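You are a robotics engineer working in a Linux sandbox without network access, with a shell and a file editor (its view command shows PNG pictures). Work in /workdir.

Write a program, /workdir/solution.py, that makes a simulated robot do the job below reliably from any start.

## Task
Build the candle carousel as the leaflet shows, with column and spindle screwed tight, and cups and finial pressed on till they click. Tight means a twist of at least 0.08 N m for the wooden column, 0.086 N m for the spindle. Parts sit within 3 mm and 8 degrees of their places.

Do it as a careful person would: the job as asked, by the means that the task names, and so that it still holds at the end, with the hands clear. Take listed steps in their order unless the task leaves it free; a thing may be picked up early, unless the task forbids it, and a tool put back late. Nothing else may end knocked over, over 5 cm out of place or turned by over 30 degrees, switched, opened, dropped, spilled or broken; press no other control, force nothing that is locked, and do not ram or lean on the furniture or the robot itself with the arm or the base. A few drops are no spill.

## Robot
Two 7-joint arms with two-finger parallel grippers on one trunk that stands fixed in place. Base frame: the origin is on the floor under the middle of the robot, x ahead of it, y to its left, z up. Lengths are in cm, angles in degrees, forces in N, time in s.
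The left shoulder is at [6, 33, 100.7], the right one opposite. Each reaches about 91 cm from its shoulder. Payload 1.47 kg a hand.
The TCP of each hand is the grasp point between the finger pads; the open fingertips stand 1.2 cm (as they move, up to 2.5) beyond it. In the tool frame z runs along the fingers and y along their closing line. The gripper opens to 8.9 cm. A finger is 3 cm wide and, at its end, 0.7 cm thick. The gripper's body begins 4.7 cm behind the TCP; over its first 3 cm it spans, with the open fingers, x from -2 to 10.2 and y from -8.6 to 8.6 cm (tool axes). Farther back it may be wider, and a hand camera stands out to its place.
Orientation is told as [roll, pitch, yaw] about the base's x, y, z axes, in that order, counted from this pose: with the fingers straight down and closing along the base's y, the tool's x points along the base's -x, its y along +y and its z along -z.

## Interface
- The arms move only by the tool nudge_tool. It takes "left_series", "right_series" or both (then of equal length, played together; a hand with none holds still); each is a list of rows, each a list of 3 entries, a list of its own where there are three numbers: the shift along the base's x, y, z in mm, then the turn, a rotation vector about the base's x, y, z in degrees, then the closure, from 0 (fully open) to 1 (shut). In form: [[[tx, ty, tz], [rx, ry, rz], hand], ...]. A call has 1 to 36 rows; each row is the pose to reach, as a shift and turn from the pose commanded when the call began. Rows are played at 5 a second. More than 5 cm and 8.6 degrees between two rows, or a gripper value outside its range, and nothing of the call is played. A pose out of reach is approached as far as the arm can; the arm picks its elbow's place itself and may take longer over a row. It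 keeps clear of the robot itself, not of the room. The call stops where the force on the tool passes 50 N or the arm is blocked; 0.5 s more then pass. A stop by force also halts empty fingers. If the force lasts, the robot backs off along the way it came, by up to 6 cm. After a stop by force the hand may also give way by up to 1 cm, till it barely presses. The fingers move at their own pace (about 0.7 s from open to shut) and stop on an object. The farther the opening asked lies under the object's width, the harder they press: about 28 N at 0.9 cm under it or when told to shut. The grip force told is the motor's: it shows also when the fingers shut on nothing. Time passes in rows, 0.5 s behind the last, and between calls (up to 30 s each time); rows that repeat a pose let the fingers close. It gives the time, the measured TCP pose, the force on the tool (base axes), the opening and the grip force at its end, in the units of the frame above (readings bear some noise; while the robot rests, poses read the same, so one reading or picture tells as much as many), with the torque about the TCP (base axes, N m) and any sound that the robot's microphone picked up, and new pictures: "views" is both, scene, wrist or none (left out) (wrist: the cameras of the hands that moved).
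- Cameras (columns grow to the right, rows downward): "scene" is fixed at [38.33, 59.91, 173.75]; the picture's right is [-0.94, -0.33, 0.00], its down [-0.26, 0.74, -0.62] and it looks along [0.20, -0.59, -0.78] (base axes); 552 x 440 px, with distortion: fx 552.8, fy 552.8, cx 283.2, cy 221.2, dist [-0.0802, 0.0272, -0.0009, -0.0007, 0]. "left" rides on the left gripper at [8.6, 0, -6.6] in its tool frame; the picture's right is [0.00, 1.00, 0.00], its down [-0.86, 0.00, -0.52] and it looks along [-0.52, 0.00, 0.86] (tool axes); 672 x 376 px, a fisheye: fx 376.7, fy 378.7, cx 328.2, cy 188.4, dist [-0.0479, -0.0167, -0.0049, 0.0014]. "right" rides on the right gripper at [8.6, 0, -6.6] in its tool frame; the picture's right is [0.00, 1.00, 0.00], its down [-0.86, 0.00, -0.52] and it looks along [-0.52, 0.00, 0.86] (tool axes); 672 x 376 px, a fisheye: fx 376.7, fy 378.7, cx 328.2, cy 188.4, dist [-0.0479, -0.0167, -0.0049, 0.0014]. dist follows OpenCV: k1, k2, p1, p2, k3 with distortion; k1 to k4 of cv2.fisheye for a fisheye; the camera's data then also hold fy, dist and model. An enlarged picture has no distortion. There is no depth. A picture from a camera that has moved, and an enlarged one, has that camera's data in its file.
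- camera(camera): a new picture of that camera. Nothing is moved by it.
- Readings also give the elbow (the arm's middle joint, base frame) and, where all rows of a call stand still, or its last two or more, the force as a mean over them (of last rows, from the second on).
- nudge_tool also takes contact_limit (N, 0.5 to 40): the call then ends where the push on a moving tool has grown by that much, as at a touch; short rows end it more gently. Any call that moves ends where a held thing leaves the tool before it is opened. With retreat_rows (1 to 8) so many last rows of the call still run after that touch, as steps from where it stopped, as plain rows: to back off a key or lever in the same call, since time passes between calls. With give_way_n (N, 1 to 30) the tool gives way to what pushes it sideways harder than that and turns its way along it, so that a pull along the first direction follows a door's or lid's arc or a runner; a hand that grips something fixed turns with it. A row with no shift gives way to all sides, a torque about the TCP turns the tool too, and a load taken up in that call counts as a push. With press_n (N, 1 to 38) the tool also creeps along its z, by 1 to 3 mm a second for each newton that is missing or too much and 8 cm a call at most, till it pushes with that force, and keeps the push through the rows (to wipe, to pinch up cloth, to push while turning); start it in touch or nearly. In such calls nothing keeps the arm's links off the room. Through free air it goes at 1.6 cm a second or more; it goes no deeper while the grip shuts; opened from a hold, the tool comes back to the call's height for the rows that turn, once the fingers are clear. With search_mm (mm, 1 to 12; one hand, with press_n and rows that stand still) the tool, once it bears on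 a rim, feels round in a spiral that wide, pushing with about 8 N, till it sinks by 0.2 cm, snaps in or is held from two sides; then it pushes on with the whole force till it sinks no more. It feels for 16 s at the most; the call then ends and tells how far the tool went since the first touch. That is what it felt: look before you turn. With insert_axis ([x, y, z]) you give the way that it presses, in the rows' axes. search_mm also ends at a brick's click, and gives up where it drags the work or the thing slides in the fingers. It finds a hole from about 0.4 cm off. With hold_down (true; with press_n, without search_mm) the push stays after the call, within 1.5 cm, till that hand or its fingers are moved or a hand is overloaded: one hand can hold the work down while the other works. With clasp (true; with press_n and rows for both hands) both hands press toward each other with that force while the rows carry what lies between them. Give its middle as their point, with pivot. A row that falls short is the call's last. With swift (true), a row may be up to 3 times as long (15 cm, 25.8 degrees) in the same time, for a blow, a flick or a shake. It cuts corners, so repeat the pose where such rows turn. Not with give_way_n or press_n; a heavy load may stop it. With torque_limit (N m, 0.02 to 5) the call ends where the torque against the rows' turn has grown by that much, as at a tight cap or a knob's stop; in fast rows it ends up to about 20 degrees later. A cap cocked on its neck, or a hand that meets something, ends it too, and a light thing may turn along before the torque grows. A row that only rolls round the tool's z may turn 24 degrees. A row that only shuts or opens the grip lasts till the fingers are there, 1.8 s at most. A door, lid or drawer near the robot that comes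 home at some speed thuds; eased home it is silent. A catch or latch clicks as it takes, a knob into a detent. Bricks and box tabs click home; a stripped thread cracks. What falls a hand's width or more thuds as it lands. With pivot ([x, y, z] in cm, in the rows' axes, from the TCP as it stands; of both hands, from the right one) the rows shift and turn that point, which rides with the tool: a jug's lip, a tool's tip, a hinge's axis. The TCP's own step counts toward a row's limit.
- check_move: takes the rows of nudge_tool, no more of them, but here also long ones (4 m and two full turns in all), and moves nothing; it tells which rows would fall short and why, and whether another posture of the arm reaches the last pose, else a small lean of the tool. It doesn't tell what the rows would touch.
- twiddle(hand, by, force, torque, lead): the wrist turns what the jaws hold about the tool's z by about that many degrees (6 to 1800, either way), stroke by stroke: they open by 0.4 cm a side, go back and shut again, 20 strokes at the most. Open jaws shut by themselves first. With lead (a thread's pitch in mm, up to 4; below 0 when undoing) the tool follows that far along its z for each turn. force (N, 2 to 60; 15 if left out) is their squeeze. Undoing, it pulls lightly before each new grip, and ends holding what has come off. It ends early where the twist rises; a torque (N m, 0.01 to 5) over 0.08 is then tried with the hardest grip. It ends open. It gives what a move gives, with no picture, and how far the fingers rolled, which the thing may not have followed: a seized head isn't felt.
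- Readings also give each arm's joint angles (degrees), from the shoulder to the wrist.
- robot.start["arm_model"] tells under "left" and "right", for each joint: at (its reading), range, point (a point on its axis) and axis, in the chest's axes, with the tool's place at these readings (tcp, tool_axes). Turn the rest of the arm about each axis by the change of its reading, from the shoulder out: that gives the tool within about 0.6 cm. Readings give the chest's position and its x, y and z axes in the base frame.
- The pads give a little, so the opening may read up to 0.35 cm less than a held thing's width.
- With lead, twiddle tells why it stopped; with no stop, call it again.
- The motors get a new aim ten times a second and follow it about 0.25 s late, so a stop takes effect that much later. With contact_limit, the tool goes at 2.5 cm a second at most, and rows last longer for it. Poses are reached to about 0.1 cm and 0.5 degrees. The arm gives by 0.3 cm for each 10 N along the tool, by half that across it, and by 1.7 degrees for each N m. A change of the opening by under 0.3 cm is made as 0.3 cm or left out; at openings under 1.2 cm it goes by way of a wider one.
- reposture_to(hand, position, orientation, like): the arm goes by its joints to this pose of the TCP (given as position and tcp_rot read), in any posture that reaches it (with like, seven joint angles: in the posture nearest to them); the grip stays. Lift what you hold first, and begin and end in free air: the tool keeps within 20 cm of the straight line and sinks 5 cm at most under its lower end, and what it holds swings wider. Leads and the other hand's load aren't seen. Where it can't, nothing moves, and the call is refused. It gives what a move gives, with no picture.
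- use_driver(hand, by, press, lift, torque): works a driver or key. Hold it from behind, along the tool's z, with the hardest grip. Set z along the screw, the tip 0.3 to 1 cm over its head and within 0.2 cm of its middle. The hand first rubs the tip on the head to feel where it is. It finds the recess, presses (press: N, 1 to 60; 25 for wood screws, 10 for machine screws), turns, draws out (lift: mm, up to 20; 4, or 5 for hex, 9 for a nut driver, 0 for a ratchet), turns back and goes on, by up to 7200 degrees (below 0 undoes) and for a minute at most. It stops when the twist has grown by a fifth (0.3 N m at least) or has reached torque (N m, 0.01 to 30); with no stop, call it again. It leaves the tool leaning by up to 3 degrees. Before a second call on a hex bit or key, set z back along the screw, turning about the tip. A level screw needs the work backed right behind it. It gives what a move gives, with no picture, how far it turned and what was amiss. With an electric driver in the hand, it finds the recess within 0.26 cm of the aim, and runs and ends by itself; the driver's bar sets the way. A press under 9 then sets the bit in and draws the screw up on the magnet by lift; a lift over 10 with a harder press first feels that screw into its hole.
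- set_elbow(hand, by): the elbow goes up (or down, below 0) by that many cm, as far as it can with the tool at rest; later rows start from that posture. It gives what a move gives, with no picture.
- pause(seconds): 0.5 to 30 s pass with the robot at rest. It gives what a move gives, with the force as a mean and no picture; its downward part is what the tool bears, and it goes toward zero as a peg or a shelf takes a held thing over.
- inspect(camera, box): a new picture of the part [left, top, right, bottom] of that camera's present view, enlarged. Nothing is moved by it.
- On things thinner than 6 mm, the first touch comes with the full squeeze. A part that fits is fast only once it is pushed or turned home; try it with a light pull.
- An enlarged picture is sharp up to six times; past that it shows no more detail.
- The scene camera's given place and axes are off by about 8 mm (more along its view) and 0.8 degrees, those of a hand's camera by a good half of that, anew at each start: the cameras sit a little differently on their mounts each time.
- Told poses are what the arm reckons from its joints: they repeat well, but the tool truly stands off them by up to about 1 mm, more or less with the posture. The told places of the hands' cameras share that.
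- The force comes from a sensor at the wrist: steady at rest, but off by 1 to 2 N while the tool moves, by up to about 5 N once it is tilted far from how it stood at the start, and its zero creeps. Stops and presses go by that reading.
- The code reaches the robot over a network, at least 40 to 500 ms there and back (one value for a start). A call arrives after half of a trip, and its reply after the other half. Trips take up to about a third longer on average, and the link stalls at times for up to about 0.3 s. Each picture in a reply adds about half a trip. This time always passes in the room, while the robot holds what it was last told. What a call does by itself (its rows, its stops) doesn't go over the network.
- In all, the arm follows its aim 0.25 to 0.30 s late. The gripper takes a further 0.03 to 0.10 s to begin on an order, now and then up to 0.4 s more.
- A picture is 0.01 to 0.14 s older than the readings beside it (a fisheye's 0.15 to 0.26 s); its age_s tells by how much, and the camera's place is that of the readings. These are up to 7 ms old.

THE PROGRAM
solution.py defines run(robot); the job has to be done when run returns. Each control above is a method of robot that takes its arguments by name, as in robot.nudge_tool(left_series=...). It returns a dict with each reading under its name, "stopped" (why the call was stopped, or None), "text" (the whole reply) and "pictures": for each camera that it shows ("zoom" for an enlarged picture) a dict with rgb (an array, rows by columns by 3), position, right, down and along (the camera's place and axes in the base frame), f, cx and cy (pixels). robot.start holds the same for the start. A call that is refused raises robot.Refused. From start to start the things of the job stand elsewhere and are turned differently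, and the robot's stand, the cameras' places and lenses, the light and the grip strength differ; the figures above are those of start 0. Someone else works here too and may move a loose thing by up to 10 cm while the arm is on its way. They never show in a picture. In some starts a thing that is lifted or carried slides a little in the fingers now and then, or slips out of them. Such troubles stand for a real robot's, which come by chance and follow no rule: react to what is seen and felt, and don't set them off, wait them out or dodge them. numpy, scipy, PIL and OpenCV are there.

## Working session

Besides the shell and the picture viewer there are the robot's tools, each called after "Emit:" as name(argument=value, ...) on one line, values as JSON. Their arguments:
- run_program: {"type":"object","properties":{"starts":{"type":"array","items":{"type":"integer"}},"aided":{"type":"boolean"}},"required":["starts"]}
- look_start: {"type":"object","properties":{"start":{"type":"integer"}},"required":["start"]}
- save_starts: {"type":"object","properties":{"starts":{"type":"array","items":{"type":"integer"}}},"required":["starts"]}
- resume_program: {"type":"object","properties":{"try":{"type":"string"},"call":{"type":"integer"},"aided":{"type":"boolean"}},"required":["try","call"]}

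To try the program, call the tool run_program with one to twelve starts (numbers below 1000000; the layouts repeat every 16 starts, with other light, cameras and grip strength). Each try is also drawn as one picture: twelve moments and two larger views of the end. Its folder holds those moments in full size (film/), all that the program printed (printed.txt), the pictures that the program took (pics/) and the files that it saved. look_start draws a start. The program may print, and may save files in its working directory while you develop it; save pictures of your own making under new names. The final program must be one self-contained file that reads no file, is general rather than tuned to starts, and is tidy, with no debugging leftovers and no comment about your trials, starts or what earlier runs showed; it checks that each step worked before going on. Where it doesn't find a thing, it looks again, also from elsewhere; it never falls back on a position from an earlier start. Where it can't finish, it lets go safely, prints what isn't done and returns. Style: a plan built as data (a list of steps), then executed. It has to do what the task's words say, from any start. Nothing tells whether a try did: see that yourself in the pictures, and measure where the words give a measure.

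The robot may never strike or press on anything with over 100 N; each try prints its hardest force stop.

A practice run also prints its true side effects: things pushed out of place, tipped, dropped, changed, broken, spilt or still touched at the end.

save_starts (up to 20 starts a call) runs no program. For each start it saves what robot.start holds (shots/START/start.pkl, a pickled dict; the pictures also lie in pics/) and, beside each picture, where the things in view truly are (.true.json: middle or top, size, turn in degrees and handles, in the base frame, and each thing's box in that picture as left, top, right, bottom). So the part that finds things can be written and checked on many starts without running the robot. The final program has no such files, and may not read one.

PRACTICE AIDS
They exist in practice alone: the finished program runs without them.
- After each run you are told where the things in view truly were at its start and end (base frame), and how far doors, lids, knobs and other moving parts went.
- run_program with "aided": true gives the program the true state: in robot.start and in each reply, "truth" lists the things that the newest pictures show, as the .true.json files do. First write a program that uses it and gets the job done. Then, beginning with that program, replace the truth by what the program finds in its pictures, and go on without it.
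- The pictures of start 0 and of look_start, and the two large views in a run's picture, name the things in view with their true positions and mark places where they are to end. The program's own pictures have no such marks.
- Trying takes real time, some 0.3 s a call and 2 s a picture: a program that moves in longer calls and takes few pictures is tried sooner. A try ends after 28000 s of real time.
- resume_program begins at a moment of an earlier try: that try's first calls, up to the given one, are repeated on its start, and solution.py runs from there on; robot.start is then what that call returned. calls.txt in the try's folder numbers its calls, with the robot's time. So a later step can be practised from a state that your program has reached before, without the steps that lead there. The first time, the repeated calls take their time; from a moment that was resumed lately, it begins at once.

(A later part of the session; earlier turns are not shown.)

```bash
cd /workdir && cat dev/src/70_build.py dev/shim.py dev/dbg.py
```

```text
# ---------------------------------------------------------------- the work

TILTS = (0, 5, 10, 15, 20, 25, 30, 35, 40, 45, 50)


class Builder(Bench):
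    """The steps of the job."""

    @property
    def base(self):
        return self.every(BASE)[0]

    def get_ready(self):
        for arm in self.arms.values():
            arm.unwind()

    # The base

    def view_base(self, arm, turn=0, tilt=20, distance=24):
        point = apply(self.base.pose, (0, 0, 2))
        arm.opening = FULL_GAP
        poses = (arm.viewpoint(point, distance, arm.azimuth(point) + share * turn, share * tilt + (1 - share) * 45)
                 for share in np.arange(1, 0, -0.05))
        self.travel(arm, next(pose for pose in poses if arm.spare_reach(pose) > 1), settle=6)
        return arm.look([point], 11.5)

    def free_site(self):
        """The place nearest to the work site that the base can be drawn to in a straight line."""
        here = self.base.at[:2]
        cloud = self.cloud(self.group(self.base))[:, :2] - here
        room = np.minimum(10.9, norm(cloud, axis=1) - 0.05)
        sites = [WORK_SITE + (dx, dy) for dx in np.arange(0, 20, 0.5) for dy in np.arange(-15, 5, 0.5)]
        for site in sorted(sites, key=lambda site: norm(site - WORK_SITE)):
            way = site - here
            along = np.clip(cloud @ way / max(way @ way, 1e-6), 0, 1)
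            if (norm(cloud - np.outer(along, way), axis=1) > room).all():
                return site
        return here

    def draw_base_near(self):
        """Takes the base by its stud to where both hands reach it."""
        base, site = self.base, self.free_site()
        if norm(site - WORK_SITE) > norm(base.at[:2] - WORK_SITE) - 1:
            return
        arm = self.take_turn("right")
        goal = shifted(base.pose, [*(site - base.at[:2]), 0])
        spin, tilt, _ = self.plan_grip(arm, base, [goal])
        self.grasp(arm, base, spin, tilt)
        start = arm.aim
        end = shifted(start, [*(site - base.at[:2]), 0])
        arm.move(shifted(start, 0.5 * UP), shifted(end, 0.5 * UP), end, pace=1.0)
        self.let_go(arm, None)

    def calibrate(self, side):
        """Finds how the hand's camera truly sits, from views of the base."""
        arm = self.take_turn(side)
        views = [self.view_base(arm, *way) for way in ((0, 25, 34), (70, 15, 22), (0, 0, 21), (-70, 15, 22))]
        mount, pose, miss = solve_mount(views, BASE.shape, self.base.pose)
        print("   mount", mount[:3, 3], turn_between(np.eye(4), mount), pose[:3, 3], bearing(pose[:3, 0]), miss)  #D
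        if miss > 1.5 or abs(pose[2, 3] - TABLE) > 0.4:
            raise Trouble(f"the {side} camera's views of the base disagree")
        arm.mount, self.base.pose = mount, pose

    # Taking a part

    def plan_grip(self, arm, thing, goals):
        """The spin and tilt of a grip that suits both the part's place and one of the goals; and that goal."""
        kind = thing.kind
        cloud, gap = self.cloud(self.group(thing)), kind.width + PLAY
        middle = (kind.grip[0], 0, min(kind.grip[1] + 1, kind.height))
        best = -np.inf, None
        for tilt in TILTS:
            cost = 0.04 * abs(tilt)
            if 4 * MARGINS[0] - cost < best[0]:
                continue
            picks = []
            for spin in kind.spins or range(0, 360, 15):
                pose = thing.pose @ grip_pose(kind, spin, tilt)
                if overhang(pose, thing) < 0:
                    picks.append((ease(arm, pose, gap, cloud, LOOK_HEIGHT + 1, apply(thing.pose, middle)), spin))
            for pick, spin in sorted(picks, reverse=True)[:4 if kind.repeat else 1]:
                if pick > -np.inf:
                    place, goal = self.best_goal(arm, thing, grip_pose(kind, spin, tilt), goals)
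                    if pick + place - cost > best[0]:
                        best = pick + place - cost, (spin, tilt, goal)
        if best[1] is None:
            raise Trouble(f"the {arm.side} hand can't reach the {kind.name} or its place")
        print("   plan", kind.name, round(best[0], 2), best[1][:2])  #D
        return best[1]

    def best_goal(self, arm, thing, grip, goals):
        kind = thing.kind
        cloud = self.cloud(self.group(thing))
        eases = [ease(arm, goal @ grip, kind.width + PLAY, cloud, kind.entry + HOVER + 1,
                      apply(goal, (0, 0, kind.entry + 1))) for goal in goals]
        return max(eases), goals[np.argmax(eases)]

    def grasp(self, arm, thing, spin, tilt):
        """Looks at the part from close by, comes down on it and shuts the fingers."""
        kind, grip = thing.kind, grip_pose(thing.kind, spin, tilt)
        arm.opening = min(kind.width + 2.5, FULL_GAP)
        self.travel(arm, shifted(thing.pose @ grip, LOOK_HEIGHT * UP))
        view = arm.look(thing.cloud, 1.5)
        lean = 2.0 if thing.carrier else 0.0
        found = self.measure([view], self.group(thing), (0.8, 0.8, 0.05, lean, lean, min(kind.repeat, 5)))
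        if not found.holds(0.45):
            raise Trouble(f"the {kind.name} is not where it was")
        thing.pose = found.pose
        goal = thing.pose @ grip
        arm.opening = kind.width + PLAY
        arm.move(shifted(goal, LOOK_HEIGHT * UP))
        if not arm.move(goal, pace=0.5, settle=1, contact_limit=6):
            raise Trouble(f"the fingers met something on the way down to the {kind.name}")
        arm.set_fingers(0)
        if abs(arm.gap - kind.width) > 0.3:
            raise Trouble(f"the fingers did not close on the {kind.name}")
        arm.held = thing
        thing.rest_on(arm, arm.pose @ inv(grip))

    def let_go(self, arm, carrier):
        thing, arm.held = arm.held, None
        thing.rest_on(carrier)
        arm.set_fingers(thing.kind.width + PLAY)
        arm.move(shifted(arm.aim, LOOK_HEIGHT * UP), pace=1.0, settle=3)

    # Putting it in

    def free_seats(self, kind):
        taken = [thing.seat for thing in self.every(kind)]
        return [index for index in range(len(SEATS[kind][1])) if index not in taken]

    def host(self, kind):
        return self.every(SEATS[kind][0])[0]

    def seat_pose(self, kind, index):
        return self.host(kind).pose @ SEATS[kind][1][index]

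    def goals(self, kind, index):
        """The poses in which a part fills its seat."""
        return [self.seat_pose(kind, index) @ upright((0, 0, 0), yaw)
                for yaw in ([0] if kind is VANE else range(0, 360, 15))]

    def line_up(self, arm, thing, goal):
        """Brings the held part straight over the goal, by what the camera shows of both. Gives the true goal."""
        kind, host = thing.kind, self.host(thing.kind)
        seat = inv(host.pose) @ goal
        self.travel(arm, shifted(goal, (kind.entry + HOVER) * UP) @ inv(thing.offset))
        for _ in range(4):
            view = arm.look(np.vstack([thing.cloud, apply(host.pose @ seat, ring(4, kind.entry, 8))]), 1.0)
            pads = arm.pose @ frame((0, 0, 1.5))
            held = self.measure([view], [thing], (0.4, 0.05, 0.4, 0.3, 5, 0.3), pads)
            thing.pose = held.pose
            lean = 1.0 if kind is VANE else 0.0
            below = self.measure([view], self.group(host), (0.5, 0.5, 0.15, lean, lean, 2))
            if not (held.holds(0.4) and below.holds(0.4, 0.05)):
                raise Trouble(f"the {kind.name} and its seat can't be made out")
            host.pose = below.pose
            over = shifted(host.pose @ seat, (kind.entry + HOVER) * UP) @ inv(thing.offset)
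            near = norm((over - arm.pose)[:, 3]) < 0.4 and norm(turn_between(over, arm.pose)) < 3
            arm.move(over, pace=0.5, settle=0 if near else 4)
            if near:
                return host.pose @ seat
        raise Trouble(f"the {kind.name} doesn't come to rest over its seat")

    def add(self, kind, fasten=None):
        arm = self.take_turn(kind.hand)
        thing = [thing for thing in self.every(kind) if thing.seat is None][0]
        index = self.free_seats(kind)[0]
        spin, tilt, _ = self.plan_grip(arm, thing, self.goals(kind, index))
        self.grasp(arm, thing, spin, tilt)
        arm.move(shifted(arm.aim, 2.5 * UP), pace=0.6)
        _, goal = self.best_goal(arm, thing, inv(thing.offset), self.goals(kind, index))
        goal = self.line_up(arm, thing, goal)
        arm.move(shifted(goal, -0.3 * UP) @ inv(thing.offset), pace=0.25, contact_limit=4)
        print("   seated", (thing.at - goal[:3, 3]))  #D
        if fasten:
            fasten(self, arm, thing, goal)
        self.let_go(arm, self.host(kind))
        thing.seat = index
        thing.pose = goal
        found = self.measure([arm.look(thing.cloud, 1.0)], [thing], (0.3, 0.3, 0.3, 2, 2, 0))

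    def press_home(self, arm, thing, goal):
        arm.play([arm.aim] * 12, press_n=22, insert_axis=[0, 0, -1])
        print("   pressed", (thing.at - goal[:3, 3]))  #D

    def screw_tight(self, arm, thing, goal):
        raise Trouble("todo")

    def do(self, step):
        step.action(self, *step.arguments)


@dataclass
class Step:
    name: str
    action: object
    arguments: tuple = ()


def add(count, kind, fasten=None):
    return [Step(kind.name + (f" {k + 1}" if count > 1 else ""), Builder.add, (kind, fasten)) for k in range(count)]


PLAN = [
    Step("arms to their places", Builder.get_ready),
    Step("look over the left side", Builder.survey, ("left", {RACK: 1, TREE: 3})),
    Step("look over the right side", Builder.survey, ("right", {BASE: 1, HOLDER: 1, HUB: 1, DISC: 1, FINIAL: 1})),
    Step("base within reach", Builder.draw_base_near),
    Step("right camera", Builder.calibrate, ("right",)),
    Step("left camera", Builder.calibrate, ("left",)),
    *add(3, TREE),
    Step("base to the work site", Builder.draw_base_near),
    *add(3, CUP, Builder.press_home),
    *add(1, COLUMN, Builder.screw_tight),
    *add(1, DISC),
    *add(1, SPINDLE, Builder.screw_tight),
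    *add(3, CANDLE),
    *add(1, HUB),
    *add(6, VANE),
    *add(1, FINIAL, Builder.press_home),
]


def run(robot):
    builder = Builder(robot)
    for number, step in enumerate(PLAN):
        try:
            builder.do(step)
        except (Trouble, robot.Refused) as trouble:
            print(f"Stopped: {trouble}. Not done:", ", ".join(step.name for step in PLAN[number:]))
            return


import pickle as _pk, time as _tm, re as _re
np.set_printoptions(precision=2, suppress=True, linewidth=170)
class _Spy:
    def __init__(s, r): s.r = r; s.start = r.start; s.Refused = r.Refused; s.n = 0; s.z = 0
    def __getattr__(s, name):
        def call(**a):
            r = getattr(s.r, name)(**a); s.n += 1
            if name == 'inspect':
                r['pictures']['zoom']['id'] = s.z; s.z += 1
                return r
            k = a.get('hand') or ('left' if 'left_series' in a else 'right')
            if k + '_position' in r:
                extra = [x[:230] for x in r['text'].split('\n') if not x.startswith(('left_', 'right_', 'chest', 'time_s', 'pictures', 'left joints', 'right joints'))]
                o = {x: (len(y) if x.endswith('series') else y) for x, y in a.items() if x not in ('hand', 'like', 'position', 'orientation')}
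                print(f'  #{s.n}', name[:5], *[f'{x[:7]}={y}' for x, y in o.items()], 't', r['time_s'], r[k + '_position'], r[k + '_tcp_rot'], 'F', r[k + '_wrist_force'], 'T', r[k + '_ft_torque'], 'g', r[k + '_finger_gap'], r[k + '_grip_force'], 'q', [round(x) for x in r[k + '_joint angles']], *extra)
            return r
        return call
_FITS = []
_fit0, _vinit = fit, View.__init__
def _vi(s, picture, mount, gap):
    _vinit(s, picture, mount, gap); s.id = picture.get('id'); s.gap0 = gap
View.__init__ = _vi
_KINDS = {k.name: k for k in list(globals().values()) if isinstance(k, Kind)}
def _nm(o): return next((n for n, k in _KINDS.items() if k.shape is o or k.shape.solids is o), None)
def fit(views, bodies, span, screens=(), axes=None):
    f = _fit0(views, bodies, span, screens, axes)
    _FITS.append(dict(views=[(v.id, inv(v.told) @ v.pose, v.gap0) for v in views], bodies=[(_nm(a), b) for a, b in bodies], span=span, screens=[(_nm(a), b) for a, b in screens], axes=axes, out=(f.pose, f.quality, f.seen)))
    ax = np.eye(3) if axes is None else axes[:3, :3]
    print(f'    fit{len(_FITS) - 1} v{[v.id for v in views]}', _nm(bodies[0][0]), f.pose[:3, 3], 'd', (f.pose - bodies[0][1])[:3, 3] @ ax, (turn_between(bodies[0][1], f.pose) @ ax).round(1), 'q %.2f seen %.2f' % (f.quality, f.seen))
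    return f
def _dump(b):
    ix = lambda c: None if c is None else c.side if isinstance(c, Arm) else b.things.index(c)
    return dict(things=[(t.kind.name, ix(t.carrier), {k: v for k, v in vars(t).items() if k not in ('kind', 'carrier')}) for t in b.things],
                arms={k: (a.mount, a.opening, ix(a.held), {x: (np.zeros((376, 672, 0)) if x == 'rgb' else y) for x, y in a.lens.items()}) for k, a in b.arms.items()})
def _load(robot, st):
    robot.start['pictures'] = {k: v[3] for k, v in st['arms'].items()}
    b = Builder(robot)
    for n, c, v in st['things']:
        t = Thing(_KINDS[n], None); vars(t).update(v); b.things.append(t)
    for t, (n, c, v) in zip(b.things, st['things']):
        t.carrier = None if c is None else b.arms[c] if isinstance(c, str) else b.things[c]
    for k, (m, o, h, _) in st['arms'].items():
        a = b.arms[k]; a.mount, a.opening, a.held = m, o, None if h is None else b.things[h]
    return b
_run0 = run
_STATES = {}
def run(robot):
    spy = _Spy(robot); t0 = _tm.time()
    do0 = Builder.do
    def do(s, step):
        i = next((i for i, x in enumerate(PLAN) if x is step), -1)
        _STATES[i] = dict(_dump(s), call=spy.n)
        print(f'== step {i} {step.name} call {spy.n} real {_tm.time() - t0:.0f} cpu {_tm.process_time():.0f}')
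        return do0(s, step)
    Builder.do = do
    try:
        _main(spy) if '_main' in globals() else _run0(spy)
    finally:
        _pk.dump(dict(fits=_FITS, states=_STATES), open('dump.pkl', 'wb'))
        print(f'== end real {_tm.time() - t0:.0f} cpu {_tm.process_time():.0f} pics {spy.z}', '\n' + ' ' * 3000)
import glob,json,sys,os,time,pickle
import numpy as np, cv2
from PIL import Image
np.set_printoptions(precision=3,suppress=True,linewidth=170)
def build(extra=()):
    return ''.join(open(f).read() for f in sorted(glob.glob('/workdir/dev/src/*.py'))+list(extra))
open('/workdir/dev/sol.py','w').write(build())
sys.path.insert(0,'/workdir/dev')
import sol
from sol import *
def loadpic(path):
    d=json.load(open(path.replace('.png','.json'))); d['rgb']=np.array(Image.open(path).convert('RGB')); return d
def overlay(v,bodies,screens=(),im=None,col=(0,255,255)):
    im=(255*(v.rgb/255.)**.75).astype(np.uint8) if im is None else im
    t=Trace(v,bodies,screens)
    for p,w in zip(t.pixels()[0],t.weights):
        cv2.circle(im,(int(p[0]*16),int(p[1]*16)),14,col if w>.5 else (255,0,255),-1,cv2.LINE_AA,4)
    return im
def tile(ims,cols,out='/workdir/pics/m.png',s=1):
    ims=[cv2.resize(i,None,fx=s,fy=s,interpolation=cv2.INTER_AREA) for i in ims]
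    h=max(i.shape[0] for i in ims);w=max(i.shape[1] for i in ims)
    W=np.zeros((h*((len(ims)+cols-1)//cols),w*min(cols,len(ims)),3),np.uint8)
    for k,i in enumerate(ims): W[h*(k//cols):h*(k//cols)+i.shape[0],w*(k%cols):w*(k%cols)+i.shape[1]]=i
    Image.fromarray(W).save(out)
def desc(p): return np.r_[p[:3,3],Rotation.from_matrix(p[:3,:3]).as_euler('xyz',degrees=True)]
```

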